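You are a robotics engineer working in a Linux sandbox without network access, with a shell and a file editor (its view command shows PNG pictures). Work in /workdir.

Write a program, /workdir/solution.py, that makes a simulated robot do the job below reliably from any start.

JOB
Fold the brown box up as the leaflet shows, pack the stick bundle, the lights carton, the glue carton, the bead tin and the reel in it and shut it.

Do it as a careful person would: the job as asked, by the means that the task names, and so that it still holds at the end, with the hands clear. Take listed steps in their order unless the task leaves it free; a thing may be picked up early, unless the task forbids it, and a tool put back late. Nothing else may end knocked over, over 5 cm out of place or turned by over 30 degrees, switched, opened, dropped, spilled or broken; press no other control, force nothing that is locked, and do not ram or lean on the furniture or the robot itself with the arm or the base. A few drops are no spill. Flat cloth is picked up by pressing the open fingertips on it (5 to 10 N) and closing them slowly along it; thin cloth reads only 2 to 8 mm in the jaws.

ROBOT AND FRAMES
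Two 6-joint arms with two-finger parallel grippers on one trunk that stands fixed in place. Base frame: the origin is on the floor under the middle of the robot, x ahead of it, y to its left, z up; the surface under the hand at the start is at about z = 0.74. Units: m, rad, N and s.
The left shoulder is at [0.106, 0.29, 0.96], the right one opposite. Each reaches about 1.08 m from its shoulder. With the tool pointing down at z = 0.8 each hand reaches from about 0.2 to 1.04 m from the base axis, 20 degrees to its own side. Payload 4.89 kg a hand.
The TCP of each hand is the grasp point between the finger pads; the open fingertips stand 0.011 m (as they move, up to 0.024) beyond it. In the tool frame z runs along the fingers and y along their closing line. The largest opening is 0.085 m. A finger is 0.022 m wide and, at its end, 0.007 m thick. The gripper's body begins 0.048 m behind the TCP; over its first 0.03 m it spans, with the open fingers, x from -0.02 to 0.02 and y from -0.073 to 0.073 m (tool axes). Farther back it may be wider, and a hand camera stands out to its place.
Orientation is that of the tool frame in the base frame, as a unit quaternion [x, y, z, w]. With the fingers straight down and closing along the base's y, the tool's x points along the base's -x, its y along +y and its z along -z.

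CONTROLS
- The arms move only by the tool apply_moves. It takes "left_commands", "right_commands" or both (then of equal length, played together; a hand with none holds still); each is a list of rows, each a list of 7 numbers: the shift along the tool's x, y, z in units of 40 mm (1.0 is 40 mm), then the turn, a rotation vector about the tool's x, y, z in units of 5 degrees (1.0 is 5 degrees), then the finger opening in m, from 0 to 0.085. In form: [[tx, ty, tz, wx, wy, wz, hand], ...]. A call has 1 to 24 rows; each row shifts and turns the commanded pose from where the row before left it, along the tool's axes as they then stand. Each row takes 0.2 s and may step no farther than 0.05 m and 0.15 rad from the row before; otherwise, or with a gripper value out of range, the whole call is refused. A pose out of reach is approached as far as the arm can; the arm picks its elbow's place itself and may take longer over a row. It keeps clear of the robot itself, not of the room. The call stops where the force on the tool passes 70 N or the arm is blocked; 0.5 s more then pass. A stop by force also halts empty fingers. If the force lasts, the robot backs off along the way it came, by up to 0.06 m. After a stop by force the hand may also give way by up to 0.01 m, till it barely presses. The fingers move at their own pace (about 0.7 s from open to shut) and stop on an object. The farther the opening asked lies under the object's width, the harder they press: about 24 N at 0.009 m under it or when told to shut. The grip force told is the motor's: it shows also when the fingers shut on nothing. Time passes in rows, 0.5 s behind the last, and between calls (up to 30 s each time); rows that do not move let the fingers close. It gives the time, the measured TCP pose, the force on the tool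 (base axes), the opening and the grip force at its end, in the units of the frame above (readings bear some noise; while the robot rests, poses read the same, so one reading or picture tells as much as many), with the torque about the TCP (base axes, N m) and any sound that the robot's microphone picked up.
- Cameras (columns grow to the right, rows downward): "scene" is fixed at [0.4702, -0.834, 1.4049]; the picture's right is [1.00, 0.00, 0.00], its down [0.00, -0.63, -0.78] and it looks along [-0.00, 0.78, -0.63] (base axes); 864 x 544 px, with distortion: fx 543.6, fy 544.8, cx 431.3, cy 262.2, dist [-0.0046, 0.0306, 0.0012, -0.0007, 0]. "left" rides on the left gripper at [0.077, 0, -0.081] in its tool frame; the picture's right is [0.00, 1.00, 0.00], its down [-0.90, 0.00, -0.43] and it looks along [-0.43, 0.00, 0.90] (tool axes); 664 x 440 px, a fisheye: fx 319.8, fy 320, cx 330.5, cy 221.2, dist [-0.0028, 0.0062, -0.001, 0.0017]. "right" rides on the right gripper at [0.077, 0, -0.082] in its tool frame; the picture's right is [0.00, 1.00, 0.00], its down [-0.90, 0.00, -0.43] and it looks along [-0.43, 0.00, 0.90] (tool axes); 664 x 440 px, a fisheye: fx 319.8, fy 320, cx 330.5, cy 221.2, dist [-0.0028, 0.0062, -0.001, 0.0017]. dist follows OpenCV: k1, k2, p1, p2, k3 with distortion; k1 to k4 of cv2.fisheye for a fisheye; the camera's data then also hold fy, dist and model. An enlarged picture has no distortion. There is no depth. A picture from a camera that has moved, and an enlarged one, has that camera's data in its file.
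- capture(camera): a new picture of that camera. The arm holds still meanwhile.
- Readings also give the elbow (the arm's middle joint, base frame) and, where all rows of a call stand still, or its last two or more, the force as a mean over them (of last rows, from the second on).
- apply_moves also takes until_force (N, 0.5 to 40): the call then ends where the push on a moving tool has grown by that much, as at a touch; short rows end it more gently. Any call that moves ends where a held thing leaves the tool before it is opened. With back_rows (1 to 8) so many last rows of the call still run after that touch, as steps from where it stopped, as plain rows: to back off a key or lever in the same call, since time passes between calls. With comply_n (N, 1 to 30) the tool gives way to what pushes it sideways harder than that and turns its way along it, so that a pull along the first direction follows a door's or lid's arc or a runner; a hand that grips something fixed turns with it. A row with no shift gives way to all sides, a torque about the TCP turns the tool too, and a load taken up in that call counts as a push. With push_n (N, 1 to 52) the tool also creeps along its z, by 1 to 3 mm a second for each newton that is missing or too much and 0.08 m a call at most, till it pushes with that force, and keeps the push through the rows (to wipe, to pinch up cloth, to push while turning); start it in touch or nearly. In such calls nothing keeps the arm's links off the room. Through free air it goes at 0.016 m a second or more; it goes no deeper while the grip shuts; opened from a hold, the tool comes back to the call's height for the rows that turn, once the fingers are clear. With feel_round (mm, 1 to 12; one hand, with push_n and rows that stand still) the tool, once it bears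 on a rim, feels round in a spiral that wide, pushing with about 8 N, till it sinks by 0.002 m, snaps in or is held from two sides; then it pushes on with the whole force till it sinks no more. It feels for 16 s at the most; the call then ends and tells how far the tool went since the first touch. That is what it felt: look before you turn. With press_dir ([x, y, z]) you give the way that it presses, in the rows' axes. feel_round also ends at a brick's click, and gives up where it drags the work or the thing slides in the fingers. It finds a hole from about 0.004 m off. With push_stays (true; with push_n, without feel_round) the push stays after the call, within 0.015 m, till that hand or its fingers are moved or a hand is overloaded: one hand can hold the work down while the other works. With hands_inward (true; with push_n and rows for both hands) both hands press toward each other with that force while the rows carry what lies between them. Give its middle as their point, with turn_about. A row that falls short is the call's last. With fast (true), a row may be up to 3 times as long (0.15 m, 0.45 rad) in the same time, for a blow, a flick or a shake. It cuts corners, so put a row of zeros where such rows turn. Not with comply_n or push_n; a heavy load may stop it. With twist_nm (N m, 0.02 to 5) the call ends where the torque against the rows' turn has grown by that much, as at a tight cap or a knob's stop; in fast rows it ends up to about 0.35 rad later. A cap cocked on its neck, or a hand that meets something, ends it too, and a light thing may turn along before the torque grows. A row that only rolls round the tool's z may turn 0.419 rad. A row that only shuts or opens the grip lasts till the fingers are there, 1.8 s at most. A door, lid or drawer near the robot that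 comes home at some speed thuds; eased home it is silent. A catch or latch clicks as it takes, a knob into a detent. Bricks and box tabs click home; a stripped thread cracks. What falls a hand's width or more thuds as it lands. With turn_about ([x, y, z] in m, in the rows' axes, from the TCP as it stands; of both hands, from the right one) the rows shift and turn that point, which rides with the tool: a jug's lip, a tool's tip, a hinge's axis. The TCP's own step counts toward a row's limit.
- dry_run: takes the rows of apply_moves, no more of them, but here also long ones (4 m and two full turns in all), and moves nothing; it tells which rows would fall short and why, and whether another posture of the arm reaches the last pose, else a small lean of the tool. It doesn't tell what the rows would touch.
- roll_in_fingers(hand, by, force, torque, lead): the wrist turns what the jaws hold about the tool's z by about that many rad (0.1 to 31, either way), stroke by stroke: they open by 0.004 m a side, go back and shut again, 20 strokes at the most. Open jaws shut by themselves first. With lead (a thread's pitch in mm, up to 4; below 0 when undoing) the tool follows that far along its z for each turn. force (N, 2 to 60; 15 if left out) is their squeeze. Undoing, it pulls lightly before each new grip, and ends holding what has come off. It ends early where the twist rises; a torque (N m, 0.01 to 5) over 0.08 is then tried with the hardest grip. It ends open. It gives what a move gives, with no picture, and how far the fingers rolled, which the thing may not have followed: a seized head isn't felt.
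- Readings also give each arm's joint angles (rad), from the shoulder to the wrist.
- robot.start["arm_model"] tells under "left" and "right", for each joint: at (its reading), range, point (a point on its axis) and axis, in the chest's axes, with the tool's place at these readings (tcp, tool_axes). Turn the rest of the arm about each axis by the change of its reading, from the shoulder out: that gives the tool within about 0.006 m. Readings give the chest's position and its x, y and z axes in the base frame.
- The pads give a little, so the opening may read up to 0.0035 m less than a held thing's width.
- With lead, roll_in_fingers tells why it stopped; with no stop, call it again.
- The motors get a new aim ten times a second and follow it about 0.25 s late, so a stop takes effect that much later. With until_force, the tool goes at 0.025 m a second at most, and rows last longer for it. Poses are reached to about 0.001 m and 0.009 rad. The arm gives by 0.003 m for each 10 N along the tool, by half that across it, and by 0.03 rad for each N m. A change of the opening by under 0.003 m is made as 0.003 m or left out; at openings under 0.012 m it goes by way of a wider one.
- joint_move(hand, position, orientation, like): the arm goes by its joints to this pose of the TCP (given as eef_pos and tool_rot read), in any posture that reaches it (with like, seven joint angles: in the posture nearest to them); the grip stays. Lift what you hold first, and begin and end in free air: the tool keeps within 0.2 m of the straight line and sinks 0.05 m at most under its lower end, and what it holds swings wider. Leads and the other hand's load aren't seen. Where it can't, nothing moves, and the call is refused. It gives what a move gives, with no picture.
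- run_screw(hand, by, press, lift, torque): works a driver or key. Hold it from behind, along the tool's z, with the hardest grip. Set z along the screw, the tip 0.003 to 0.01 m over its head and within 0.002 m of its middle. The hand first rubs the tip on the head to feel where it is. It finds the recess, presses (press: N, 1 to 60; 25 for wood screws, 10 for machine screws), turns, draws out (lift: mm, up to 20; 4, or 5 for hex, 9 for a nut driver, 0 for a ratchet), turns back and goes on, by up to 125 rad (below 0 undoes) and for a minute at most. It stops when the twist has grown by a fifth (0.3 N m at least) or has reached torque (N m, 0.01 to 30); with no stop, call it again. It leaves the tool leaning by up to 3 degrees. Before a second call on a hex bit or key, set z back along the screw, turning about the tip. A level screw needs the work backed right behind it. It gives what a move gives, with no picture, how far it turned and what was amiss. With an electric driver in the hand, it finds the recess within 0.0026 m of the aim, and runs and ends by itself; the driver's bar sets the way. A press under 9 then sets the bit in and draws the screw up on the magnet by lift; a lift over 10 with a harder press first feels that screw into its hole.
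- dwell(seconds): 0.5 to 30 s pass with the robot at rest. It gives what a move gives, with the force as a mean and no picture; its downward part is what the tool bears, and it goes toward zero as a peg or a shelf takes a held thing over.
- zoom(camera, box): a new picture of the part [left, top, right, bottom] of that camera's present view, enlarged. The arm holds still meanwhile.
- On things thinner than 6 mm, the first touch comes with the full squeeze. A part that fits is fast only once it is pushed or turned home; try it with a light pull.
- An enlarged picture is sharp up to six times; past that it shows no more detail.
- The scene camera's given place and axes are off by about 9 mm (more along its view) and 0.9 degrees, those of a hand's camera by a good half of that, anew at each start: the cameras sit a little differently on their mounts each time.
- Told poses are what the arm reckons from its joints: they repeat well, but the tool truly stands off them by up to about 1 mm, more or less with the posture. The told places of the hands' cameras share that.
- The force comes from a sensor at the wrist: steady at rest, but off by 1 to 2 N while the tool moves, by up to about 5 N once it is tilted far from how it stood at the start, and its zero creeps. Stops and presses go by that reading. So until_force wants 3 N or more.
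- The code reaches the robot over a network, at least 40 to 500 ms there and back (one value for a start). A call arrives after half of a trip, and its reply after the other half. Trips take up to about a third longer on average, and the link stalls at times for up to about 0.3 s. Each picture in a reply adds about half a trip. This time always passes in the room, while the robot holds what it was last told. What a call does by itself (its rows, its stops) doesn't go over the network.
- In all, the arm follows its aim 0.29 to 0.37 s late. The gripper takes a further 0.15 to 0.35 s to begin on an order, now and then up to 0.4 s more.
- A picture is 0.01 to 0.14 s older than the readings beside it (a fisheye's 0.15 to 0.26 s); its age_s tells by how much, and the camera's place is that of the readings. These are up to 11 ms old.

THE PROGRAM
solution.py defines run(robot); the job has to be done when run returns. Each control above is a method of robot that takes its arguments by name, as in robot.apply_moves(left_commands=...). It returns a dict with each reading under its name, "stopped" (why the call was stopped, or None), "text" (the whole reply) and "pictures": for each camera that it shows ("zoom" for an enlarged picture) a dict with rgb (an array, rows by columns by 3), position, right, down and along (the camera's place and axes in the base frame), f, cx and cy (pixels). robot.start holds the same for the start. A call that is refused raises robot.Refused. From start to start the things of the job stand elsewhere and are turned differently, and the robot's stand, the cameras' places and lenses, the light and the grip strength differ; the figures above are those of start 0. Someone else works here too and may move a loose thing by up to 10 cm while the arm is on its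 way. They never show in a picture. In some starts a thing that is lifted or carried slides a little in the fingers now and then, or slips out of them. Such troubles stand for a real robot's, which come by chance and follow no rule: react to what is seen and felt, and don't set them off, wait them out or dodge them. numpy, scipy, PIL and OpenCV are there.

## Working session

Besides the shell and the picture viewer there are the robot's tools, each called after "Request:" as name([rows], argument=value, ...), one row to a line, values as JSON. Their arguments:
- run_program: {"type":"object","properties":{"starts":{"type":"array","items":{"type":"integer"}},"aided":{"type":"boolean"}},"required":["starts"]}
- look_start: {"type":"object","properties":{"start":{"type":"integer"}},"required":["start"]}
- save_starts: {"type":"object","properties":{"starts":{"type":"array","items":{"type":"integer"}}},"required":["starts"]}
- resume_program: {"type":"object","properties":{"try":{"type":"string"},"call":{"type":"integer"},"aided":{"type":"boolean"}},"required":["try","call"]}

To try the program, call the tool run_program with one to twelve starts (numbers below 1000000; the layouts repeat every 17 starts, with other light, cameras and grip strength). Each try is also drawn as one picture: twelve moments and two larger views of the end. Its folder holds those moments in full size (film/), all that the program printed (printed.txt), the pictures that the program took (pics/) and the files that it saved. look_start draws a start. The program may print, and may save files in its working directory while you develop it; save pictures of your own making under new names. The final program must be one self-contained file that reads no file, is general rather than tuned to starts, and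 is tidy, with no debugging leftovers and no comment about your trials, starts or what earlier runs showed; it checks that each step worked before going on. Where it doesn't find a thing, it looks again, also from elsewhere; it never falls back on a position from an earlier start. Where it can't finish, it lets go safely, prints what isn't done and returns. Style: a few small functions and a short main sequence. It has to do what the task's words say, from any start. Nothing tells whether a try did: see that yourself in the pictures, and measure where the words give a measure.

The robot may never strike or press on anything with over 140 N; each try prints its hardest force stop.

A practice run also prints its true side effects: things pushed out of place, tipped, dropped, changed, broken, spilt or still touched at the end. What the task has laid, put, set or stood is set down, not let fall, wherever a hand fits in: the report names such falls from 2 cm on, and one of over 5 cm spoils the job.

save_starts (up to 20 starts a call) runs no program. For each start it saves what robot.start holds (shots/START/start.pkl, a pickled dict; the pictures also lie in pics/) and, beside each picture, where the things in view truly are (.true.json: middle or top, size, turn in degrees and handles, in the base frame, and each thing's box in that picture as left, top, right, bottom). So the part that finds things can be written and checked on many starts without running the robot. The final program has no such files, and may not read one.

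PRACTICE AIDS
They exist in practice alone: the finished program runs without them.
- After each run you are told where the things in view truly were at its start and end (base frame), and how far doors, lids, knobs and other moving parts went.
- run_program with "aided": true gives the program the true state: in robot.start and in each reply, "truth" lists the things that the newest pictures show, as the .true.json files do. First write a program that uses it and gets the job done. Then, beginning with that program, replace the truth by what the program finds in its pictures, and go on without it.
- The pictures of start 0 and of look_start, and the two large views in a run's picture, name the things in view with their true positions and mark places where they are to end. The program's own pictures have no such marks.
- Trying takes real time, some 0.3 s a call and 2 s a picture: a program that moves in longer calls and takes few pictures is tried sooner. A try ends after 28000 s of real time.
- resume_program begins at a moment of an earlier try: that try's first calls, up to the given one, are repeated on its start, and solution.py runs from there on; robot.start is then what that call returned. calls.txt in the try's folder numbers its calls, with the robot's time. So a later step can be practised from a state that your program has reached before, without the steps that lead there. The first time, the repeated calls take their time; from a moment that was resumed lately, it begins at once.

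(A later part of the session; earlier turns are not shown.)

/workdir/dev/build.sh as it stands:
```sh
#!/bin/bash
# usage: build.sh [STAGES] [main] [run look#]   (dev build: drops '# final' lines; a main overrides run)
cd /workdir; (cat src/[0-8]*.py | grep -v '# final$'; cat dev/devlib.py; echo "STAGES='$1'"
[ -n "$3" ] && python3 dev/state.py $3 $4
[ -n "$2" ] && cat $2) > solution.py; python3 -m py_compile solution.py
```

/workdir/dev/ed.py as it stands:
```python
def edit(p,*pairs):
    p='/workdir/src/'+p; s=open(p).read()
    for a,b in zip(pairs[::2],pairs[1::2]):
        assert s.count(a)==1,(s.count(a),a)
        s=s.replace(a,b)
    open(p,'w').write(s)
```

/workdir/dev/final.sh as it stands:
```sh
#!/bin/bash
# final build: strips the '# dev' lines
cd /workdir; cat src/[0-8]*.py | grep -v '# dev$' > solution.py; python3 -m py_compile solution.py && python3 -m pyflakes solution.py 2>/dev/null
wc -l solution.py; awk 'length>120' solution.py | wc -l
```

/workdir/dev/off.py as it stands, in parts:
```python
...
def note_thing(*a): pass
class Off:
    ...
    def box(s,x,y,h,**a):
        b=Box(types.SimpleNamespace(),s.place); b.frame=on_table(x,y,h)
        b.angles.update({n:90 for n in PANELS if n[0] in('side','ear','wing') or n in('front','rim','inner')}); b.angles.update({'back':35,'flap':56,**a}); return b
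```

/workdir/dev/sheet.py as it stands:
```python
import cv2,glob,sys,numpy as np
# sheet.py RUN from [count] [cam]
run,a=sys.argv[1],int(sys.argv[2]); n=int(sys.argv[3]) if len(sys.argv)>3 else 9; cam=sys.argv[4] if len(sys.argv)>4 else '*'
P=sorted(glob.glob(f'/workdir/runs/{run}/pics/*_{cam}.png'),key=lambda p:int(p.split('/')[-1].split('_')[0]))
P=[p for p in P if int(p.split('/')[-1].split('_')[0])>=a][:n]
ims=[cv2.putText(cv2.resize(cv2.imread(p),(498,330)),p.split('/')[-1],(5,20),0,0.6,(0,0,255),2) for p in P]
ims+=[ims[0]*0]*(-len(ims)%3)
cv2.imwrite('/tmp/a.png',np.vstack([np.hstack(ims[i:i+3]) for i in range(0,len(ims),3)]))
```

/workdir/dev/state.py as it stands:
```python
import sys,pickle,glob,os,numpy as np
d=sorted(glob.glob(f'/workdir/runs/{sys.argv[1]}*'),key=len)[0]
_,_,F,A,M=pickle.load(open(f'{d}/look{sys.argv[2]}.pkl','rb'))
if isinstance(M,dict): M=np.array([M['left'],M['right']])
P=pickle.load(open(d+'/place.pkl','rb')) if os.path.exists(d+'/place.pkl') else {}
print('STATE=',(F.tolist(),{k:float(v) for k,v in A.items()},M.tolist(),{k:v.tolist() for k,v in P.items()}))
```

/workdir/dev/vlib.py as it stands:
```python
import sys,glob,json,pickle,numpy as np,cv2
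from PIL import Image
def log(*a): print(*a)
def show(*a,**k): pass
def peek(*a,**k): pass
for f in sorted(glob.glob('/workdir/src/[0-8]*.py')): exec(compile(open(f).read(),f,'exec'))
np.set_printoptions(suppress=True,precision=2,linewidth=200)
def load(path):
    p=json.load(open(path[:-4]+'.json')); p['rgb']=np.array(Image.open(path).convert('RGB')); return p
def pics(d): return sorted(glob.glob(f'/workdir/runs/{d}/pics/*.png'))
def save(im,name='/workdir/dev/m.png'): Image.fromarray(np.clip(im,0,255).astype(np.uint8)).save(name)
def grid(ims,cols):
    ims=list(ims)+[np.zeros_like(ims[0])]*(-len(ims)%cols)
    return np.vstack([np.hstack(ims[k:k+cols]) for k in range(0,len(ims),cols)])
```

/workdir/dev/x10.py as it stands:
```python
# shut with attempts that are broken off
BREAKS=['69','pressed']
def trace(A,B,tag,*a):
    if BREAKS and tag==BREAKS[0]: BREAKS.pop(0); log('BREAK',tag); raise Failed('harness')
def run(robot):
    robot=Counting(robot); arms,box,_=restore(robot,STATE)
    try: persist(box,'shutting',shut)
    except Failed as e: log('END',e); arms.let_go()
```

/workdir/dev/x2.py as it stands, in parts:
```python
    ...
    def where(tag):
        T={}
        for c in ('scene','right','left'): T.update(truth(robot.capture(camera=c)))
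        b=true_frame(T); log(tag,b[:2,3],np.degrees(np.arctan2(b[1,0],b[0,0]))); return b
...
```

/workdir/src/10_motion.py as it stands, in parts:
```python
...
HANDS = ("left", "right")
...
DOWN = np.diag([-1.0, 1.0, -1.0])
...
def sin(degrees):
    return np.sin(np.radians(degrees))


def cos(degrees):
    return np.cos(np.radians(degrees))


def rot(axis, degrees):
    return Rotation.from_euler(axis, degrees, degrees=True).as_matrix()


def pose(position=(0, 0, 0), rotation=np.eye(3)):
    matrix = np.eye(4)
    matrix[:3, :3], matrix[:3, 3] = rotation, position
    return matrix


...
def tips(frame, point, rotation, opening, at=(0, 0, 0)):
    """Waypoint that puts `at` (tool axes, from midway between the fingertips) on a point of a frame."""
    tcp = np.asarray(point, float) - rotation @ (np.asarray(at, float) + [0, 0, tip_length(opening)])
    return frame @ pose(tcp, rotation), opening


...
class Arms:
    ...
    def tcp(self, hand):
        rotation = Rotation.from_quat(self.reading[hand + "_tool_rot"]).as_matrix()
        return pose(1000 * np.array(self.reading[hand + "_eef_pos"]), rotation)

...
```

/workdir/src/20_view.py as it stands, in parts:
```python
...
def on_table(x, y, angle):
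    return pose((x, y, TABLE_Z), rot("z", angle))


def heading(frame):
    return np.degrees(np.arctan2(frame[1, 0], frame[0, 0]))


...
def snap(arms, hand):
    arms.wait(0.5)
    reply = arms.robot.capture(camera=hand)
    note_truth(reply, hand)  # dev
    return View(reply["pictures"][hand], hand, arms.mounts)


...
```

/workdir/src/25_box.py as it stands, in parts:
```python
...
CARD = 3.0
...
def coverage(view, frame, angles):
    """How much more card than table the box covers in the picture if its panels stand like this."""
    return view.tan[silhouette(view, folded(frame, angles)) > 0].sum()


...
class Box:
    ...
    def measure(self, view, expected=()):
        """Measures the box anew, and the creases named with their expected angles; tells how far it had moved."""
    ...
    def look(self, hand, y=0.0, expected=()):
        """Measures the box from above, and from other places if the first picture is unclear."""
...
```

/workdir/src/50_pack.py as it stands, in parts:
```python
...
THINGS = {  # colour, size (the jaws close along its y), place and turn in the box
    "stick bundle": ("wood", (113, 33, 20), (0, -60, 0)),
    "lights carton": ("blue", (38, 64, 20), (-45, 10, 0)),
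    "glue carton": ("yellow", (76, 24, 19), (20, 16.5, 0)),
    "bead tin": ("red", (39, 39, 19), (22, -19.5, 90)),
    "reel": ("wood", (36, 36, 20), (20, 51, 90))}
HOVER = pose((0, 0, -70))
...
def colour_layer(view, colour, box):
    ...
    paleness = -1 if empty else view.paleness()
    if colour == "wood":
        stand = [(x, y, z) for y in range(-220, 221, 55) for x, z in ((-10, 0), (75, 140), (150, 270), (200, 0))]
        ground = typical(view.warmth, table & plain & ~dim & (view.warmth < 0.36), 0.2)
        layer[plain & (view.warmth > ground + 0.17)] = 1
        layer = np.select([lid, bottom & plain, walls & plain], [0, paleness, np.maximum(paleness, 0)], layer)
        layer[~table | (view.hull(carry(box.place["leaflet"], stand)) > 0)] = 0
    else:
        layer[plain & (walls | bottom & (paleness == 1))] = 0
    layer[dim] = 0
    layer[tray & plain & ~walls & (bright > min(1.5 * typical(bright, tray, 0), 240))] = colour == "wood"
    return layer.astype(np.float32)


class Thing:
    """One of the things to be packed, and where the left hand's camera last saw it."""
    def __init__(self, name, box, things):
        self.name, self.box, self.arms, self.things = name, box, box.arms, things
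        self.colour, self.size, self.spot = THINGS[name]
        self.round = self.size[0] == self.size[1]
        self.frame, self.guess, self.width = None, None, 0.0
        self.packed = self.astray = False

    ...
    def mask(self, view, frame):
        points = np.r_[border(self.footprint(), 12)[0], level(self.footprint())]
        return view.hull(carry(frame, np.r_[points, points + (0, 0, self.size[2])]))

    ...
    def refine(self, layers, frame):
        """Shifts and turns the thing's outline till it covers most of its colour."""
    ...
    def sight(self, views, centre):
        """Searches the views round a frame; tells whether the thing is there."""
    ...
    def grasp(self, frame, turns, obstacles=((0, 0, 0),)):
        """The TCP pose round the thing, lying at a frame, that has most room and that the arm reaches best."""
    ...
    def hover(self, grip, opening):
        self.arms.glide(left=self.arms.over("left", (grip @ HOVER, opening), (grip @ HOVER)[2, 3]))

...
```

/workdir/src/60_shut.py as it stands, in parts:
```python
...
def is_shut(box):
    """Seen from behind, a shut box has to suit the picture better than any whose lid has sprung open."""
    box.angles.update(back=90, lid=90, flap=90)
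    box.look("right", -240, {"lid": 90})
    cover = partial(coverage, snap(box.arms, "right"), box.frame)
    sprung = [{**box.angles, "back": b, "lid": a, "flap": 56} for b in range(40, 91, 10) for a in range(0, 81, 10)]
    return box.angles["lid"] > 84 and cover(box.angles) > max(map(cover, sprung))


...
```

```bash
cd /workdir && cp -r src /tmp/src_075 && sed -n '/def is_before_fingers/,/def is_in_box/p;/def pick/,/def is_held/p;/def put/,/^def pack/p' src/50_pack.py
```

```text
    def is_before_fingers(self):
        view = snap(self.arms, "left")
        layer = self.layer(view)
        seen = self.refine({view: layer}, self.frame)
        inside = layer[(self.mask(view, seen) > 0.5) & (layer != 0)]
        note_thing(self, seen, (inside == 1).sum() / (1 + len(inside)), "at")  # dev
        change = np.linalg.inv(self.frame) @ seen
        shift = np.hypot(change[0, 3] * min(1, 40 / self.size[0]), change[1, 3])
        return shift + 0.5 * abs(heading(change)) < 8 and (inside == 1).sum() > 0.25 * len(inside)

    def is_in_box(self):
    def pick(self, grip):
        """Takes the thing and lifts it; returns how far it sits off the fingers' middle."""
        arms, width = self.arms, self.size[1]
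        arms.glide(left=[(grip @ pose((0, 0, -45)), width + 18)])
        arms.go(touch=5, left=(grip, width + 18))
        if arms.tcp("left")[2, 3] - grip[2, 3] > 6 or not (self.is_in_box() or self.is_before_fingers()):
            raise Failed(f"the {self.name} was no longer where it had been seen")
        arms.go(left=[(arms.aim["left"][0], 0)] * 3)
        show(arms, self.frame, "grip", ["left"])  # dev
        self.width = arms.opening("left")
        if not min(self.size) - 5 < self.width < width + 3:
            raise Failed(f"the {self.name} is not between the fingers")
        arms.carrying = True
        arms.go(step=20, left=[(grip @ HOVER, 0)] * 3)
        frame, view = arms.tcp("left") @ np.linalg.inv(tips(np.eye(4), (0, 0, 5), DOWN, width)[0]), snap(arms, "left")
        seen = self.refine({view: self.layer(view)}, frame)
        note_thing(self, seen, 0, "held")  # dev
        return (np.linalg.inv(seen) @ frame)[0, 3]

    def is_held(self):
    def put(self, offset):
        """Carries the thing over its place, looks at the box again and lowers it; tells whether it rests there."""
        for _ in range(3):
            self.frame = self.box.frame @ pose((*self.spot[:2], CARD), rot("z", self.spot[2]))
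            goal = self.grasp(self.frame, (0, 180)) @ pose((-offset, 0, 0))
            self.hover(goal, 0)
            if (self.box.measure(snap(self.arms, "right")) or 0) < 4:
                break
        return self.lower(goal)


def pack(box, thing):
```

```bash
cd /workdir && cat > /tmp/e.py <<'EOF'
exec(open('/workdir/dev/ed.py').read())
edit('50_pack.py',
'''    def is_before_fingers(self):
        view = snap(self.arms, "left")
        layer = self.layer(view)
        seen = self.refine({view: layer}, self.frame)
        inside = layer[(self.mask(view, seen) > 0.5) & (layer != 0)]
        note_thing(self, seen, (inside == 1).sum() / (1 + len(inside)), "at")  # dev
        change = np.linalg.inv(self.frame) @ seen
        shift = np.hypot(change[0, 3] * min(1, 40 / self.size[0]), change[1, 3])
        return shift + 0.5 * abs(heading(change)) < 8 and (inside == 1).sum() > 0.25 * len(inside)
''',
'''    def close_up(self, frame):
        """How the thing lies relative to the frame at which it is expected; what is in deep shade changes nothing."""
        view = snap(self.arms, "left")
        layer = self.layer(view)
        seen = self.refine({view: np.where(layer == 0, self.mask(view, frame) - 0.5, layer)}, frame)
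        note_thing(self, seen, 0, "close")  # dev
        return np.linalg.inv(frame) @ seen

    def is_before_fingers(self):
        """A doubtful close-up counts only once: it is overruled if the thing is found in the same place again."""
        change, before, self.tried = self.close_up(self.frame), self.tried, self.frame[:2, 3]
        shift = np.hypot(change[0, 3] * min(1, 40 / self.size[0]), change[1, 3])
        return shift + 0.5 * abs(heading(change)) < 8 or np.linalg.norm(self.tried - before) < 4
''',
'''        frame, view = arms.tcp("left") @ np.linalg.inv(tips(np.eye(4), (0, 0, 5), DOWN, width)[0]), snap(arms, "left")
        seen = self.refine({view: self.layer(view)}, frame)
        note_thing(self, seen, 0, "held")  # dev
        return (np.linalg.inv(seen) @ frame)[0, 3]
''',
'''        return self.close_up(arms.tcp("left") @ np.linalg.inv(tips(np.eye(4), (0, 0, 5), DOWN, width)[0]))[0, 3]
''',
'''        for _ in range(3):
            self.frame = self.box.frame @ pose((*self.spot[:2], CARD), rot("z", self.spot[2]))
            goal = self.grasp(self.frame, (0, 180)) @ pose((-offset, 0, 0))
            self.hover(goal, 0)
            if (self.box.measure(snap(self.arms, "right")) or 0) < 4:
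                break
''',
'''        for _ in range(3):
            box_frame = self.box.frame
            self.frame = box_frame @ pose((*self.spot[:2], CARD), rot("z", self.spot[2]))
            goal = self.grasp(self.frame, (0, 180)) @ pose((offset, 0, 0))
            self.hover(goal, 0)
            if (self.box.measure(snap(self.arms, "right")) or 0) < 5:
                self.box.frame = box_frame  # measured from above, it is finer than this look from the side
                break
''',
'''        self.frame, self.guess, self.width = None, None, 0.0
''','''        self.frame, self.guess, self.tried, self.width = None, None, np.zeros(2), 0.0
''',
'layer[plain & (walls | bottom & (paleness == 1))] = 0','layer[plain & (walls | tray | bottom & (paleness == 1))] = 0',
'(0, -60, 0)','(0, -62, 0)','(-45, 10, 0)','(-45, 8, 0)','(20, 16.5, 0)','(20, 13.5, 0)','(22, -19.5, 90)','(22, -23, 90)','(20, 51, 90)','(20, 46.5, 90)')
edit('60_shut.py',
'''    """Seen from behind, a shut box has to suit the picture better than any whose lid has sprung open."""
    box.angles.update(back=90, lid=90, flap=90)
    box.look("right", -240, {"lid": 90})
    cover = partial(coverage, snap(box.arms, "right"), box.frame)
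    sprung = [{**box.angles, "back": b, "lid": a, "flap": 56} for b in range(40, 91, 10) for a in range(0, 81, 10)]
    return box.angles["lid"] > 84 and cover(box.angles) > max(map(cover, sprung))
''',
'''    """The lid has to lie level, and no box with a sprung lid may suit the pictures from both ends clearly better."""
    def cover(**angles):
        return sum(coverage(view, box.frame, {**box.angles, **angles}) for view in views)
    box.angles.update(back=90, lid=90, flap=90)
    box.look("right", -240, {"lid": 90})
    views = [snap(box.arms, hand) for hand in HANDS]
    sprung = max(cover(back=back, lid=lid, flap=56) for back in range(40, 91, 10) for lid in range(0, 71, 10))
    log("shut?", box.angles["lid"], sprung / cover())  # dev
    return box.angles["lid"] > 82 and sprung < 1.04 * cover()
''')
EOF
python3 /tmp/e.py; python3 - <<'EOF'
import json,glob
d='/workdir/runs/075_start224/'
L=open(d+'calls.txt').read().split('\n'); caps=[i for i,l in enumerate(L) if 'capture' in l]
P=sorted(p for p in glob.glob(d+'pics/*.png') if '/000_' not in p)
k=[i for i,p in enumerate(P) if '/454_' in p][0]; print('\n'.join(L[caps[k]-4:caps[k+1]+1])); k+=5; print(P[k]); print('\n'.join(L[caps[k]-4:caps[k+1]+1]))
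EOF
```

```text
398 1063.5 s capture
399 1065.5 s apply_moves
400 1068.1 s apply_moves
401 1069.3 s dwell
402 1069.6 s capture
403 1071.9 s apply_moves
404 1073.4 s apply_moves
405 1075.9 s apply_moves
406 1077.1 s apply_moves
407 1078.4 s apply_moves
408 1079.6 s apply_moves
409 1082.9 s apply_moves
410 1086.5 s apply_moves
411 1087.8 s dwell
412 1088.0 s capture
/workdir/runs/075_start224/pics/480_left.png
423 1108.7 s capture
424 1110.7 s apply_moves
425 1113.4 s apply_moves
426 1114.6 s dwell
427 1114.9 s capture
428 1117.2 s apply_moves
429 1119.2 s apply_moves
430 1120.5 s dwell
431 1120.7 s capture
```

```bash
cd /workdir && cat > /tmp/m6.py <<'EOF'
exec(open('/workdir/dev/off.py').read())
from multiprocessing import Pool
import re
BOX={218:(537,-251,-2),219:(553,-238,9),220:(478,-50,-4),221:(540,-81,-21),222:(524,-69,-16),223:(550,-183,-16),224:(454,-151,31),225:(443,-140,31),226:(506,-264,6),227:(513,-190,-8),228:(427,-1,3),229:(500,-107,-6)}
def job(k):
    o=Off(f'075_start{k}'); b=o.box(*BOX[k]); out=[]
    H=''.join('l' if 'left' in o.P[n] else 'r' for n in o.N)
    lo=[i for i,n in enumerate(o.N) if H[i]=='l' and o.view(n).told[2,3]<870 and n>400]
    T=[Thing(n,b,[]) for n in THINGS]; S=sorted(T,key=lambda t:t.colour=='wood')
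    for t in T: t.things=S
    for i in lo:
        Vh,Va=o.view(o.N[i-1]),o.view(o.N[i]); tcp=Va.told@np.linalg.inv(pose((77,0,-81),np.transpose([[0,1,0],[-.9026,0,-.4305],[-.4305,0,.9026]])))
        c=on_table(*tcp[:2,3],0)@pose((0,0,3))
        for t in S: t.frame=None
        seen=[t for t in S if t.sight([Vh],c)]
        if not seen: continue
        t=min(seen,key=lambda t:np.linalg.norm(t.frame[:2,3]-c[:2,3]))
        s=f'{k} {o.N[i]} {t.name[:6]:6}'
        for V,f in((Va,t.frame),)+(((o.view(o.N[i+1]),None),) if H[i+1]=='l' else ()):
            if f is None:
                tcp=V.told@np.linalg.inv(pose((77,0,-81),np.transpose([[0,1,0],[-.9026,0,-.4305],[-.4305,0,.9026]]))); f=tcp@np.linalg.inv(tips(np.eye(4), (0, 0, 5), DOWN, t.size[1])[0])
            L=t.layer(V)
            for LL in(L,np.where(L==0,t.mask(V,f)-.5,L)):
                ch=np.linalg.inv(f)@t.refine({V:LL},f); s+=f' | {ch[0,3]:5.1f}{ch[1,3]:5.1f}{heading(ch):5.1f}'
        out.append(s)
    return '\n'.join(out)
for r in Pool(6).map(job,BOX): print(r)
EOF
time python3 /tmp/m6.py 2>&1 | grep -v ^cal
```

```text
multiprocessing.pool.RemoteTraceback: 
"""
Traceback (most recent call last):
  File "/tmp/m6.py", line 19, in job
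    for V,f in((Va,t.frame),)+(((o.view(o.N[i+1]),None),) if H[i+1]=='l' else ()):
                                                             ~^^^^^
IndexError: string index out of range
"""

The above exception was the direct cause of the following exception:

Traceback (most recent call last):
  File "/tmp/m6.py", line 27, in <module>
    for r in Pool(6).map(job,BOX): print(r)
             ~~~~~~~~~~~^^^^^^^^^
IndexError: string index out of range
real	1m0.588s
user	1m49.340s
sys	0m5.007s
```

```bash
cd /workdir && sed -i "s/if H\[i+1\]=='l'/if H[i+1:i+2]=='l'/" /tmp/m6.py && python3 /tmp/m6.py 2>&1 | grep -v ^cal
```

```text
218 437 stick  |   0.4  0.2  0.2 |   0.4  0.1  0.2 |  -0.5  0.8 -0.5 |  -0.5  0.7 -0.4
218 460 lights |   1.0 -0.9  2.3 |   0.6 -0.3  1.7 |   0.8  0.6  0.6 |   0.7  0.4  1.0
218 483 glue c |  -1.7  0.1 -0.2 |  -1.6  0.1 -0.2 |  -2.3  0.8 -0.8 |  -2.3  0.7 -0.7
218 505 bead t |   0.9 -1.0  0.0 |   0.6 -0.6  0.0 |  -1.8  1.1 -0.0 |  -1.5  1.0 -0.0
218 528 reel   |   1.0 -0.3  0.0 |   0.7 -0.1  0.0 |  -1.0  0.4  0.0 |  -0.8  0.1  0.0
219 472 stick  |   0.5 -0.2  0.3 |   0.4 -0.2  0.2 |  -0.2  0.5  0.2 |  -0.2  0.4  0.1
219 495 reel   |  19.0 13.9  0.0 |  -0.1  0.3  0.0 |   4.0  8.2  0.0 |   2.9  0.8  0.0
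219 519 glue c |   0.1 -0.5 -0.1 |   0.1 -0.3 -0.1 |  -2.0  0.3 -0.3 |  -1.9  0.3 -0.5
219 541 bead t |   0.8 -0.4  0.0 |   0.4 -0.2  0.0 |  -0.3  0.6  0.0 |  -0.2  0.4  0.0
219 564 reel   |   1.2 -0.2  0.0 |   0.8 -0.0  0.0 |  -0.3 -0.2 -0.0 |  -0.3 -0.1 -0.0
220 490 stick  |   0.4  0.1  0.2 |   0.1  0.0  0.1 |  -0.1  0.4  0.0 |  -0.1  0.3 -0.0
220 512 lights |   2.1  0.4  0.2 |   0.8  0.2  0.1 |   1.6  0.5  0.1 |   1.5  0.3 -0.1
220 535 glue c |  -0.0 -0.5 -0.2 |  -0.1 -0.2  0.3 |  -0.8  0.5 -0.1 |  -0.7  0.4 -0.2
220 558 bead t |   0.6 -0.4  0.0 |   0.4 -0.3  0.0 |   0.3  0.5  0.0 |   0.3  0.4  0.0
220 580 reel   |   0.9 -0.7  0.0 |   0.6 -0.5  0.0 |  -0.8  0.6 -0.0 |  -0.7  0.2 -0.0
221 456 stick  |   0.2  0.2  0.0 |   0.2  0.1 -0.1 |  -0.3  0.6  0.0 |  -0.3  0.5 -0.0
221 479 lights |   1.4 -0.5  1.4 |   0.8 -0.1  1.2 |   1.6  0.2  0.1 |   1.5  0.3  0.6
221 502 glue c |  -0.3  0.0 -0.5 |   0.1  0.1 -0.2 |  -1.9  0.6  0.1 |  -1.9  0.5 -0.1
221 524 bead t |   1.0 -0.1  0.0 |   0.4 -0.1  0.0 |   1.9  0.7 -0.0 |   1.5  0.5 -0.0
221 547 reel   |   1.1  0.1  0.0 |   0.7  0.2  0.0 |   0.5 -0.2  0.0 |   0.3 -0.0  0.0
222 485 stick  |   0.9  0.2  0.0 |   0.5  0.2  0.1 |   1.7  0.3  0.2 |   1.5  0.1  0.1
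222 508 lights |   1.3  0.4 -0.4 |   1.0  0.2 -0.5 |  -1.1  0.4  0.3 |  -1.0  0.3  0.3
222 531 glue c |   0.2 -0.4  0.1 |   0.2 -0.2  0.4 |   0.6  0.2 -0.2 |   0.5  0.2 -0.2
222 553 bead t |   0.8 -0.0  0.0 |   0.5 -0.0  0.0 |  -0.7  0.1 -0.0 |  -0.5  0.1 -0.0
222 576 reel   |   0.6  0.0  0.0 |   0.5  0.1  0.0 |  -1.3  0.1  0.0 |  -1.1  0.0  0.0
223 454 stick  |   0.6  0.1  0.0 |   0.5  0.1 -0.0 |   1.0  0.2 -0.1 |   1.0  0.1 -0.2
223 476 lights |   1.1 -0.1  0.3 |   0.9  0.1  0.9 |   1.8  0.3 -0.5 |   1.6  0.2 -0.6
223 499 glue c |  -0.0  0.2  0.3 |  -0.0  0.2  0.2 |  -0.8  0.3  0.1 |  -0.7  0.2  0.1
223 522 bead t |   0.8 -0.3  0.0 |   0.4 -0.2  0.0 |   1.0  0.1  0.0 |   0.8  0.1  0.0
223 544 reel   |   1.1 -0.4  0.0 |   0.8 -0.2  0.0 |   1.9 -0.2 -0.0 |   1.9 -0.0 -0.0
224 454 stick  |   0.8  0.3  0.1 |   0.5  0.2  0.0
224 480 stick  |   0.6 -0.1  0.1 |   0.5 -0.1  0.1 |   0.2  0.3 -0.1 |   0.2  0.3 -0.1
224 506 lights |   0.5 -0.3  1.2 |   0.1 -0.1  0.4
224 530 lights |  -0.1 -0.0  0.3 |   0.0  0.1  0.1
224 553 lights |  -0.2 -0.1  0.8 |   0.0 -0.0  0.2
224 577 lights |   0.3 -0.0  0.6 |   0.1  0.0  0.1
224 601 lights |  -0.0  0.0  0.1 |   0.0  0.0  0.1
224 624 lights |   0.6 -0.2  0.3 |   0.2  0.0  0.4
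224 648 lights |   0.3  0.2  0.5 |   0.1  0.1  0.4
225 408 stick  |   0.6 -0.1  0.1 |   0.4 -0.1 -0.0 |  -0.5  0.4  0.0 |  -0.5  0.3 -0.1
225 431 glue c |  -0.5 -1.7  0.1 |  -0.5 -1.6  0.2 |  26.3 23.1  6.7 |  24.3  7.9 12.0
225 455 glue c |   0.7 -0.2 -0.6 |   0.7 -0.0 -0.1 |  -0.3  0.2 -0.7 |  -0.4  0.2 -0.8
225 478 bead t |   0.4 -0.4  0.0 |   0.2 -0.2  0.0 |  -0.5  0.7 -0.0 |  -0.4  0.5 -0.0
225 500 reel   |   0.6 -0.5  0.0 |   0.4 -0.2  0.0 |  -0.6  0.6  0.0 |  -0.5  0.3  0.0
226 453 stick  |   0.7  0.0 -0.0 |   0.5  0.0 -0.0 |  -0.4  0.6 -0.2 |  -0.3  0.5 -0.3
226 475 lights |   0.5 -0.2  0.7 |   0.4 -0.1  0.8 |   0.4  0.6  0.5 |   0.4  0.5  0.2
226 499 glue c |  -0.7 -0.1  0.1 |  -0.4  0.0  0.1 |  -2.8  0.3 -1.0 |  -2.8  0.2 -1.0
226 522 bead t |   0.7  0.3  0.0 |   0.5  0.3  0.0 |  -2.2  0.7 -0.0 |  -1.9  0.5 -0.0
226 544 reel   |   1.1 -0.4  0.0 |   1.0 -0.2  0.0 |  -0.6  0.7  0.0 |  -0.6  0.4  0.0
227 547 stick  |   0.6  0.3  0.0 |   0.4  0.3  0.0 |   0.4  0.1 -0.0 |   0.4  0.1 -0.0
227 570 lights |   0.9  0.1  1.3 |   0.6  0.1  0.7 |   0.2  0.1  2.1 |   0.1 -0.0  1.6
227 592 glue c |   0.1  0.1 -0.1 |   0.1  0.1 -0.2 |  -0.3 -0.0 -0.4 |  -0.4  0.0 -0.4
227 615 bead t |   0.8 -0.2  0.0 |   0.4 -0.1  0.0 |  -0.4 -0.2  0.0 |  -0.3 -0.2  0.0
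227 637 reel   |  14.2-61.2  0.0 | 301.3-196.0  0.0
227 661 reel   |   0.3  0.2  0.0 |   0.2  0.2  0.0 |  -0.8 -0.3  0.0 |  -0.6 -0.1  0.0
228 633 stick  |   0.9  0.0 -0.0 |   0.8  0.1 -0.1 |   1.2  0.0 -0.3 |   1.1  0.1 -0.2
228 748 stick  |   2.1  3.5  3.0 |   1.9  3.2  2.7 |   1.0  5.6  6.2 |   1.0  0.5 -0.1
228 770 lights |   0.2 -0.2  1.4 |   0.1 -0.0  0.8 |   1.7 -0.3  0.1 |   1.7 -0.1 -0.2
228 794 glue c |   0.4 -0.1 -0.0 |   0.4 -0.1 -0.0 |   0.0 -0.5 -1.8 |   0.1 -0.3 -1.3
228 816 bead t |   0.5  0.0  0.0 |   0.1 -0.0  0.0 |   1.9 -0.0 -0.0 |   1.7 -0.0 -0.0
228 838 reel   |   1.5 -0.0  0.0 |   0.8  0.0  0.0 |   1.3  0.3 -0.0 |   1.1  0.1 -0.0
229 552 stick  |   0.4  0.2 -0.1 |   0.0  0.2 -0.0 |  -0.1  0.7 -0.0 |  -0.1  0.5 -0.2
229 576 lights |   0.8 -0.1  0.3 |   0.7 -0.2  0.2 |  -0.1  0.2 -0.2 |  -0.0  0.2 -0.0
229 598 reel   |   0.8  0.0  0.0 |   0.6  0.2  0.0 | 106.1 90.4  0.0 | 218.8-12.0  0.0
229 622 bead t |   0.7  0.2  0.0 |   0.4  0.2  0.0 |  -1.0  0.1  0.0 |  -0.8  0.1  0.0
229 645 reel   |   0.7 -0.0  0.0 |   0.5 -0.0  0.0 |  -0.5  0.2 -0.0 |  -0.3  0.1 -0.0
```

```bash
cd /workdir && dev/build.sh "" dev/x10.py 069_start213 99
```

```text
(no output)
```

Request:
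resume_program(try="069_start213", call=566, aided=true)

```text
start 213: the program ran to its end; ended at 1723 s after 66 calls; force stops 0; side effects: kit sticks was dropped, not set down; stick bundle was let fall 7 cm into its place; picture: runs/076_start213/film.png
truly, at the start (base frame, m): brown box middle [0.539, -0.273, 0.741], turned 158.0 degrees; stick bundle middle [0.581, 0.115, 0.754], turned -150.0 degrees; brown box inside top [0.538, -0.274, 0.743], turned 158.0 degrees; lights carton middle [0.546, 0.178, 0.754], turned -150.0 degrees; glue carton middle [0.513, 0.235, 0.753], turned -150.0 degrees; bead tin middle [0.516, 0.314, 0.753], turned -150.0 degrees; reel middle [0.443, 0.272, 0.754], turned -150.0 degrees; brown box inner wall middle [0.601, -0.115, 0.741], turned to -0.0 degrees (shut 90.0, open 0.0); brown box wall top middle [0.591, -0.141, 0.741], turned to -0.0 degrees (shut 90.0, open 0.0); brown box front wall middle [0.58, -0.168, 0.741], turned to -0.0 degrees (shut 90.0, open 0.0); brown box right front ear middle [0.481, -0.129, 0.741], turned to -0.0 degrees (shut 90.0, open 0.0); brown box left front ear middle [0.68, -0.207, 0.741], turned to -0.0 degrees (shut 90.0, open 0.0); brown box right side middle [0.439, -0.233, 0.741], turned to -0.0 degrees (shut 90.0, open 0.0); green picking tray middle [0.532, 0.202, 0.745], turned -150.0 degrees; brown box leaflet middle [0.845, -0.184, 0.873], turned -86.0 degrees; brown box left side middle [0.638, -0.312, 0.741], turned to -0.0 degrees (shut 90.0, open 0.0)
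truly, at the end (base frame, m): brown box middle [0.578, -0.239, 0.741], turned 159.0 degrees; brown box inside top [0.577, -0.24, 0.743], turned 159.0 degrees; brown box wall top middle [0.608, -0.161, 0.792], turned to 92.5 degrees (shut 90.0, open 0.0); brown box front wall middle [0.609, -0.158, 0.767], turned to 89.5 degrees (shut 90.0, open 0.0); brown box inner wall middle [0.607, -0.165, 0.767], turned to 86.7 degrees (shut 90.0, open 0.0); brown box lid flap middle [0.605, -0.169, 0.768], turned to 86.0 degrees (shut 90.0, open 0.0); green picking tray middle [0.532, 0.202, 0.745], turned -150.0 degrees; brown box back wall middle [0.546, -0.32, 0.767], turned to 87.6 degrees (shut 90.0, open 0.0); brown box leaflet middle [0.845, -0.184, 0.873], turned -86.0 degrees; brown box right back ear middle [0.498, -0.297, 0.767], turned to 89.4 degrees (shut 90.0, open 0.0); brown box lid middle [0.575, -0.245, 0.791], turned to 93.7 degrees (shut 90.0, open 0.0); brown box right lid wing middle [0.506, -0.215, 0.771], turned to 93.7 degrees (shut 90.0, open 0.0); brown box right side middle [0.502, -0.209, 0.767], turned to 89.5 degrees (shut 90.0, open 0.0); brown box left side middle [0.654, -0.269, 0.767], turned to 89.5 degrees (shut 90.0, open 0.0)
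truly, parts that move: brown box inner wall turns from 90 (shut) to 0 (open) degrees: -0 at the start, -0 to 86.7 on the way, 86.7 at the end; brown box wall top turns from 90 (shut) to 0 (open) degrees: -0 at the start, -0 to 92.8 on the way, 92.5 at the end; brown box front wall turns from 90 (shut) to 0 (open) degrees: -0 at the start, -0 to 90.1 on the way, 89.5 at the end; brown box right front ear turns from 90 (shut) to 0 (open) degrees: -0 at the start, -0 to 90 on the way, 89.6 at the end; brown box left front ear turns from 90 (shut) to 0 (open) degrees: -0 at the start, -0 to -0 on the way, -0 at the end; brown box right side turns from 90 (shut) to 0 (open) degrees: -0 at the start, -0 to 89.5 on the way, 89.5 at the end; brown box left side turns from 90 (shut) to 0 (open) degrees: -0 at the start, -0 to 89.6 on the way, 89.5 at the end; brown box lid flap turns from 90 (shut) to 0 (open) degrees: 56.2 at the start, 56 to 98.1 on the way, 86 at the end
```

```bash
cd /workdir && grep -E "==|FAILED|BREAK|END|look#|shut\?" runs/076_start213/log.txt | cut -c1-200; dev/build.sh ""
```

```text
== shutting 1543.4 call 0
  look#1l n=243 576,-241,-21.4 err -0.4,-0.3,0.0 inner:90/86
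  look#2r n=282 576,-240,-21.5 err -0.3,0.9,-0.0 inner:90/86
BREAK 69
  look#3r n=136 576,-241,-21.2 err -0.2,0.3,0.1 flap:90/56 lid:-6/38 inner:90/86
shut? -6.481748134156688 1.151113892913414
FAILED the lid did not stay shut
== shutting 1614.7 call 26
  look#6r n=285 576,-241,-21.7 err 0.1,-0.2,-0.2 inner:90/86
  look#7l n=271 575,-241,-21.3 err -0.7,-0.2,-0.1 inner:90/86
  look#8r n=245 576,-241,-21.1 err -0.1,0.4,0.3 inner:90/86
BREAK pressed
  look#9r n=182 578,-238,-21.2 err -0.0,1.5,-0.0 inner:90/87 flap:90/86 e--:85/89
shut? 90.0 0.8798807240250315
```

Request:
run_program(starts=[222,224,227], aided=true)

```text
start 222: the program ran to its end; ended at 1590 s after 617 calls; force stops 2, the hardest at 70 N; side effects: none; picture: runs/077_start222/film.png
truly, at the start (base frame, m): brown box middle [0.407, -0.21, 0.741], turned 165.0 degrees; stick bundle middle [0.338, 0.198, 0.754], turned 120.0 degrees; brown box inside top [0.407, -0.212, 0.743], turned 165.0 degrees; lights carton middle [0.401, 0.234, 0.754], turned 120.0 degrees; glue carton middle [0.458, 0.267, 0.753], turned 120.0 degrees; bead tin middle [0.537, 0.264, 0.753], turned 120.0 degrees; reel middle [0.495, 0.337, 0.754], turned 120.0 degrees; brown box leaflet middle [0.726, -0.197, 0.873], turned -94.0 degrees; brown box left front ear middle [0.539, -0.129, 0.741], turned to -0.0 degrees (shut 90.0, open 0.0); green picking tray middle [0.425, 0.248, 0.745], turned 120.0 degrees; brown box inner wall middle [0.451, -0.046, 0.741], turned to -0.0 degrees (shut 90.0, open 0.0); brown box wall top middle [0.443, -0.074, 0.741], turned to -0.0 degrees (shut 90.0, open 0.0); brown box front wall middle [0.436, -0.102, 0.741], turned to -0.0 degrees (shut 90.0, open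 0.0); brown box left side middle [0.511, -0.238, 0.741], turned to -0.0 degrees (shut 90.0, open 0.0); brown box right front ear middle [0.333, -0.074, 0.741], turned to -0.0 degrees (shut 90.0, open 0.0); brown box right side middle [0.303, -0.183, 0.741], turned to -0.0 degrees (shut 90.0, open 0.0)
truly, at the end (base frame, m): brown box middle [0.514, -0.071, 0.741], turned 166.0 degrees; brown box inside top [0.513, -0.073, 0.743], turned 166.0 degrees; green picking tray middle [0.425, 0.248, 0.745], turned 120.0 degrees; brown box wall top middle [0.535, 0.01, 0.792], turned to 92.5 degrees (shut 90.0, open 0.0); brown box front wall middle [0.535, 0.013, 0.767], turned to 89.5 degrees (shut 90.0, open 0.0); brown box inner wall middle [0.534, 0.006, 0.767], turned to 86.7 degrees (shut 90.0, open 0.0); brown box lid flap middle [0.532, 0.001, 0.767], turned to 85.7 degrees (shut 90.0, open 0.0); brown box back wall middle [0.492, -0.156, 0.767], turned to 87.6 degrees (shut 90.0, open 0.0); brown box right back ear middle [0.442, -0.139, 0.767], turned to 89.4 degrees (shut 90.0, open 0.0); brown box lid middle [0.512, -0.078, 0.79], turned to 94.0 degrees (shut 90.0, open 0.0); brown box leaflet middle [0.726, -0.197, 0.873], turned -94.0 degrees; brown box right lid wing middle [0.439, -0.057, 0.77], turned to 93.1 degrees (shut 90.0, open 0.0); brown box right side middle [0.435, -0.051, 0.767], turned to 89.6 degrees (shut 90.0, open 0.0); brown box left side middle [0.593, -0.092, 0.767], turned to 89.6 degrees (shut 90.0, open 0.0)
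truly, parts that move: brown box left front ear turns from 90 (shut) to 0 (open) degrees: -0 at the start, -12.8 to 146.2 on the way, 89.6 at the end; brown box inner wall turns from 90 (shut) to 0 (open) degrees: -0 at the start, -0 to 115 on the way, 86.7 at the end; brown box wall top turns from 90 (shut) to 0 (open) degrees: -0 at the start, -0 to 97.2 on the way, 92.5 at the end; brown box front wall turns from 90 (shut) to 0 (open) degrees: -0 at the start, -0 to 92.3 on the way, 89.5 at the end; brown box left side turns from 90 (shut) to 0 (open) degrees: -0 at the start, -0 to 140.8 on the way, 89.6 at the end; brown box right front ear turns from 90 (shut) to 0 (open) degrees: -0 at the start, -12.8 to 144.5 on the way, 89.6 at the end; brown box right side turns from 90 (shut) to 0 (open) degrees: -0 at the start, -0 to 140.8 on the way, 89.6 at the end; brown box lid flap turns from 90 (shut) to 0 (open) degrees: 0 at the start, 0 to 98.2 on the way, 85.7 at the end

start 224: the program ran to its end; ended at 1354 s after 533 calls; force stops 0; side effects: none; picture: runs/077_start224/film.png
truly, at the start (base frame, m): brown box middle [0.384, -0.048, 0.741], turned -150.0 degrees; stick bundle middle [0.342, 0.316, 0.754], turned 65.0 degrees; brown box inside top [0.385, -0.05, 0.743], turned -150.0 degrees; lights carton middle [0.407, 0.285, 0.754], turned 65.0 degrees; glue carton middle [0.467, 0.256, 0.753], turned 65.0 degrees; bead tin middle [0.509, 0.19, 0.753], turned 65.0 degrees; reel middle [0.545, 0.265, 0.754], turned 65.0 degrees; brown box leaflet middle [0.752, -0.021, 0.873], turned -94.0 degrees; brown box left side middle [0.477, 0.005, 0.741], turned to -0.0 degrees (shut 90.0, open 0.0); brown box left back ear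 middle [0.533, -0.092, 0.741], turned to 0.0 degrees (shut 90.0, open 0.0); brown box left front ear middle [0.421, 0.103, 0.741], turned to -0.0 degrees (shut 90.0, open 0.0); brown box back wall middle [0.44, -0.146, 0.741], turned to -0.0 degrees (shut 90.0, open 0.0); brown box left lid wing middle [0.579, -0.193, 0.741], turned to 0.0 degrees (shut 90.0, open 0.0); green picking tray middle [0.432, 0.273, 0.745], turned 65.0 degrees; brown box front wall middle [0.328, 0.049, 0.741], turned to -0.0 degrees (shut 90.0, open 0.0); brown box lid middle [0.493, -0.238, 0.741], turned to 0.0 degrees (shut 90.0, open 0.0)
truly, at the end (base frame, m): brown box middle [0.442, -0.152, 0.741], turned -147.0 degrees; brown box inside top [0.443, -0.153, 0.743], turned -147.0 degrees; brown box wall top middle [0.397, -0.082, 0.792], turned to 91.8 degrees (shut 90.0, open 0.0); brown box front wall middle [0.395, -0.079, 0.767], turned to 89.4 degrees (shut 90.0, open 0.0); brown box right front ear middle [0.353, -0.11, 0.767], turned to 89.6 degrees (shut 90.0, open 0.0); brown box inner wall middle [0.399, -0.085, 0.767], turned to 87.4 degrees (shut 90.0, open 0.0); brown box back wall middle [0.49, -0.225, 0.767], turned to 87.7 degrees (shut 90.0, open 0.0); brown box right back ear middle [0.443, -0.251, 0.767], turned to 89.5 degrees (shut 90.0, open 0.0); brown box lid middle [0.446, -0.158, 0.79], turned to 94.4 degrees (shut 90.0, open 0.0); green picking tray middle [0.432, 0.273, 0.745], turned 65.0 degrees; brown box right side middle [0.374, -0.196, 0.767], turned to 89.6 degrees (shut 90.0, open 0.0); brown box right lid wing middle [0.381, -0.197, 0.77], turned to 93.8 degrees (shut 90.0, open 0.0); brown box left lid wing middle [0.509, -0.114, 0.77],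 turned to 91.6 degrees (shut 90.0, open 0.0); brown box left side middle [0.511, -0.107, 0.767], turned to 89.6 degrees (shut 90.0, open 0.0)
truly, parts that move: brown box left side turns from 90 (shut) to 0 (open) degrees: -0 at the start, -0 to 139.6 on the way, 89.6 at the end; brown box left back ear turns from 90 (shut) to 0 (open) degrees: 0 at the start, -10.4 to 146.8 on the way, 89.5 at the end; brown box left front ear turns from 90 (shut) to 0 (open) degrees: -0 at the start, -10.4 to 146.7 on the way, 89.6 at the end; brown box back wall turns from 90 (shut) to 0 (open) degrees: -0 at the start, -0 to 90.5 on the way, 87.7 at the end; brown box left lid wing turns from 90 (shut) to 0 (open) degrees: 0 at the start, 0 to 153.9 on the way, 91.6 at the end; brown box front wall turns from 90 (shut) to 0 (open) degrees: -0 at the start, -0 to 92.6 on the way, 89.4 at the end; brown box lid turns from 90 (shut) to 0 (open) degrees: 0 at the start, -0.1 to 94.4 on the way, 94.4 at the end; brown box lid flap turns from 90 (shut) to 0 (open) degrees: 0 at the start, -0.2 to 97.2 on the way, 85.4 at the end

start 227: the program ran to its end; ended at 1343 s after 578 calls; force stops 0; side effects: none; picture: runs/077_start227/film.png
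truly, at the start (base frame, m): brown box middle [0.327, -0.289, 0.741], turned 175.0 degrees; stick bundle middle [0.464, -0.006, 0.754], turned -160.0 degrees; brown box inside top [0.327, -0.291, 0.743], turned 175.0 degrees; lights carton middle [0.439, 0.062, 0.754], turned -160.0 degrees; glue carton middle [0.417, 0.124, 0.753], turned -160.0 degrees; bead tin middle [0.433, 0.201, 0.753], turned -160.0 degrees; reel middle [0.354, 0.172, 0.754], turned -160.0 degrees; brown box leaflet middle [0.707, -0.156, 0.873], turned -94.0 degrees; brown box left side middle [0.434, -0.299, 0.741], turned to -0.0 degrees (shut 90.0, open 0.0); brown box left back ear middle [0.424, -0.41, 0.741], turned to 0.0 degrees (shut 90.0, open 0.0); green picking tray middle [0.43, 0.088, 0.745], turned -160.0 degrees; brown box left front ear middle [0.444, -0.187, 0.741], turned to -0.0 degrees (shut 90.0, open 0.0); brown box left lid wing middle [0.404, -0.52, 0.741], turned to 0.0 degrees (shut 90.0, open 0.0)
truly, at the end (base frame, m): brown box middle [0.513, -0.187, 0.741], turned 171.0 degrees; brown box inside top [0.513, -0.189, 0.743], turned 171.0 degrees; green picking tray middle [0.43, 0.088, 0.745], turned -160.0 degrees; brown box wall top middle [0.526, -0.105, 0.792], turned to 92.3 degrees (shut 90.0, open 0.0); brown box front wall middle [0.526, -0.101, 0.767], turned to 89.5 degrees (shut 90.0, open 0.0); brown box inner wall middle [0.525, -0.108, 0.767], turned to 86.9 degrees (shut 90.0, open 0.0); brown box lid flap middle [0.525, -0.113, 0.767], turned to 85.7 degrees (shut 90.0, open 0.0); brown box back wall middle [0.5, -0.274, 0.767], turned to 87.6 degrees (shut 90.0, open 0.0); brown box right back ear middle [0.448, -0.262, 0.767], turned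 to 89.4 degrees (shut 90.0, open 0.0); brown box leaflet middle [0.707, -0.156, 0.873], turned -94.0 degrees; brown box lid middle [0.512, -0.194, 0.79], turned to 94.1 degrees (shut 90.0, open 0.0); brown box right lid wing middle [0.438, -0.18, 0.77], turned to 93.8 degrees (shut 90.0, open 0.0); brown box right side middle [0.432, -0.175, 0.767], turned to 89.5 degrees (shut 90.0, open 0.0); brown box left side middle [0.594, -0.2, 0.767], turned to 89.5 degrees (shut 90.0, open 0.0)
truly, parts that move: brown box left side turns from 90 (shut) to 0 (open) degrees: -0 at the start, -0 to 140.9 on the way, 89.5 at the end; brown box left back ear turns from 90 (shut) to 0 (open) degrees: 0 at the start, -13 to 145.6 on the way, 89.4 at the end; brown box left front ear turns from 90 (shut) to 0 (open) degrees: -0 at the start, -13.1 to 147.5 on the way, 89.6 at the end; brown box left lid wing turns from 90 (shut) to 0 (open) degrees: 0 at the start, 0 to 157.8 on the way, 93.9 at the end; brown box lid flap turns from 90 (shut) to 0 (open) degrees: 0 at the start, 0 to 99.9 on the way, 85.7 at the end; brown box lid turns from 90 (shut) to 0 (open) degrees: 0 at the start, -0.2 to 94.1 on the way, 94.1 at the end; brown box right lid wing turns from 90 (shut) to 0 (open) degrees: 0 at the start, 0 to 157.6 on the way, 93.8 at the end; brown box inner wall turns from 90 (shut) to 0 (open) degrees: -0 at the start, -0 to 119.7 on the way, 86.9 at the end
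```

```bash
cd /workdir && cat > dev/inbox.py <<'EOF'
import sys,glob,pickle,re,numpy as np
for d in sorted(glob.glob(f'/workdir/runs/{sys.argv[1]}*')):
    T=pickle.load(open(d+'/truths.pkl','rb')); N=['stick bundle','lights carton','glue carton','bead tin','reel']
    t=[t for t in T if t and all(n in t for n in N+['brown box'])][-1]; b=t['brown box']; a=np.radians(b['yaw']+180)
    R=np.array([[np.cos(a),np.sin(a)],[-np.sin(a),np.cos(a)]])
    P=[1000*R@(np.array(t[n]['centre'][:2])-b['centre'][:2]) for n in N]; y=[p[1] for p in P]
    L=open(d+'/log.txt').read()
    print(d[-8:],' '.join(f'{p[0]:.0f},{p[1]:.1f}' for p in P),'gaps %.1f %.1f %.1f'%(y[3]-y[0]-36,y[2]-y[3]-31.5,y[4]-y[2]-30),re.findall(r'shut\? (\S{1,5})\S* (\S{5})',L),[x[:60] for x in re.findall('FAILED (.*)',L)])
EOF
python3 dev/inbox.py 077; grep -B3 -A3 "70 N\|passed" runs/077_start222/log.txt | cut -c1-220 | head -30
```

```text
start222 -1,-59.9 -48,9.7 19,16.0 23,-18.0 20,51.4 gaps 5.9 2.5 5.4 [('90.0', '0.876')] ['a move was stopped: stopped in row 3 (right hand): the force', 'the stick bundle was no longer where it had been seen']
start224 -1,-61.6 -44,9.5 20,13.5 21,-22.2 20,49.1 gaps 3.4 4.3 5.5 [('90.0', '0.868')] []
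start227 1,-63.6 -48,6.6 20,12.3 22,-22.9 20,45.7 gaps 4.8 3.7 3.4 [('90.0', '0.943')] []
  look#19l n=191 411,-211,-14.3 err 0.4,1.2,-0.0 e-+:85/86
== folding ('ear', -1, -1) 305.0 call 116
room ('ear', -1, -1) -76 -> [480. -63.] -14 14
STOP stopped in row 3 (right hand): the force on the tool passed its limit at 70 N (the readings are from after the stop); the commanded pose is now the me
  look#20r n=241 448,-147,-14.2 err 0.6,1.6,-0.0 
  look#21r n=236 474,-96,-14.2 err 0.4,1.3,0.0 
  look#22r n=232 480,-74,-14.3 err 0.3,1.3,-0.0 
--
  pinch | l tip=[-34.3  80.9  33.6] F=[  5.   -5.9 -11.3] w=16.8 
  pinch | l tip=[-34.2  81.9  37.3] F=[  3.   -3.  -12.1] w=14.4 
  pinch | l tip=[-34.2  82.6  41.1] F=[  4.1  -2.6 -13.7] w=11.6 
STOP stopped in row 3 (right hand): the force on the tool passed its limit at 70 N (the readings are from after the stop); the commanded pose is now the me
FAILED a move was stopped: stopped in row 3 (right hand): the force on the tool passed its limit at 70 N (the readings are from after the stop); the commanded pose is now the measured one
== folding front 706.7 call 256
  look#31r n=224 483,-76,-13.9 err 0.8,0.1,-0.0 rim:45/55
  held | r tip=[  0.5 -19.6   7.5] F=[-5.5  0.3 34.9] w=0.0 
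```

```bash
cd /workdir && grep -B6 -A6 "FAILED the stick" runs/077_start222/log.txt | cut -c1-160
dev/final.sh; grep -n "log(\|note_\|show(\|trace(\|pickle" solution.py
```

```text
  look#46r n=294 513,-73,-14.4 err -0.1,2.1,-0.2 
== making room 1223.1 call 445
== packing the stick bundle 1228.2 call 447
  see#48 stick bundle 0.84 339,199,-60 err -0.6,1.3,-1.0 yaw -0 tilt 0
  see#49 stick bundle 0.99 339,199,-60 err -0.0,1.1,-1.0 yaw 0 tilt 0
STOP stopped in row 2 (left hand): the force on the tool changed by as much as was asked; the commanded pose now lies on the row's line, as far along as th
FAILED the stick bundle was no longer where it had been seen
== packing the stick bundle 1248.3 call 458
  look#50r n=275 513,-73,-14.3 err -0.0,2.0,-0.2 inner:90/86
  see#52 stick bundle 0.89 369,204,-62 err -0.3,1.2,-1.0 yaw 0 tilt 0
  see#53 stick bundle 0.97 369,203,-62 err 0.4,0.8,-1.0 yaw 0 tilt 0
  nudge [-22.6  -8.2   0. ] 7.6
STOP stopped in row 2 (left hand): the force on the tool changed by as much as was asked; the commanded pose now lies on the row's line, as far along as th
1306 solution.py
0
244:        red, green, blue = np.moveaxis(np.log(self.rgb + 5), 2, 0)
253:        blue = cv2.GaussianBlur(np.log(self.rgb[..., 2] + 5), None, 1.2)
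```

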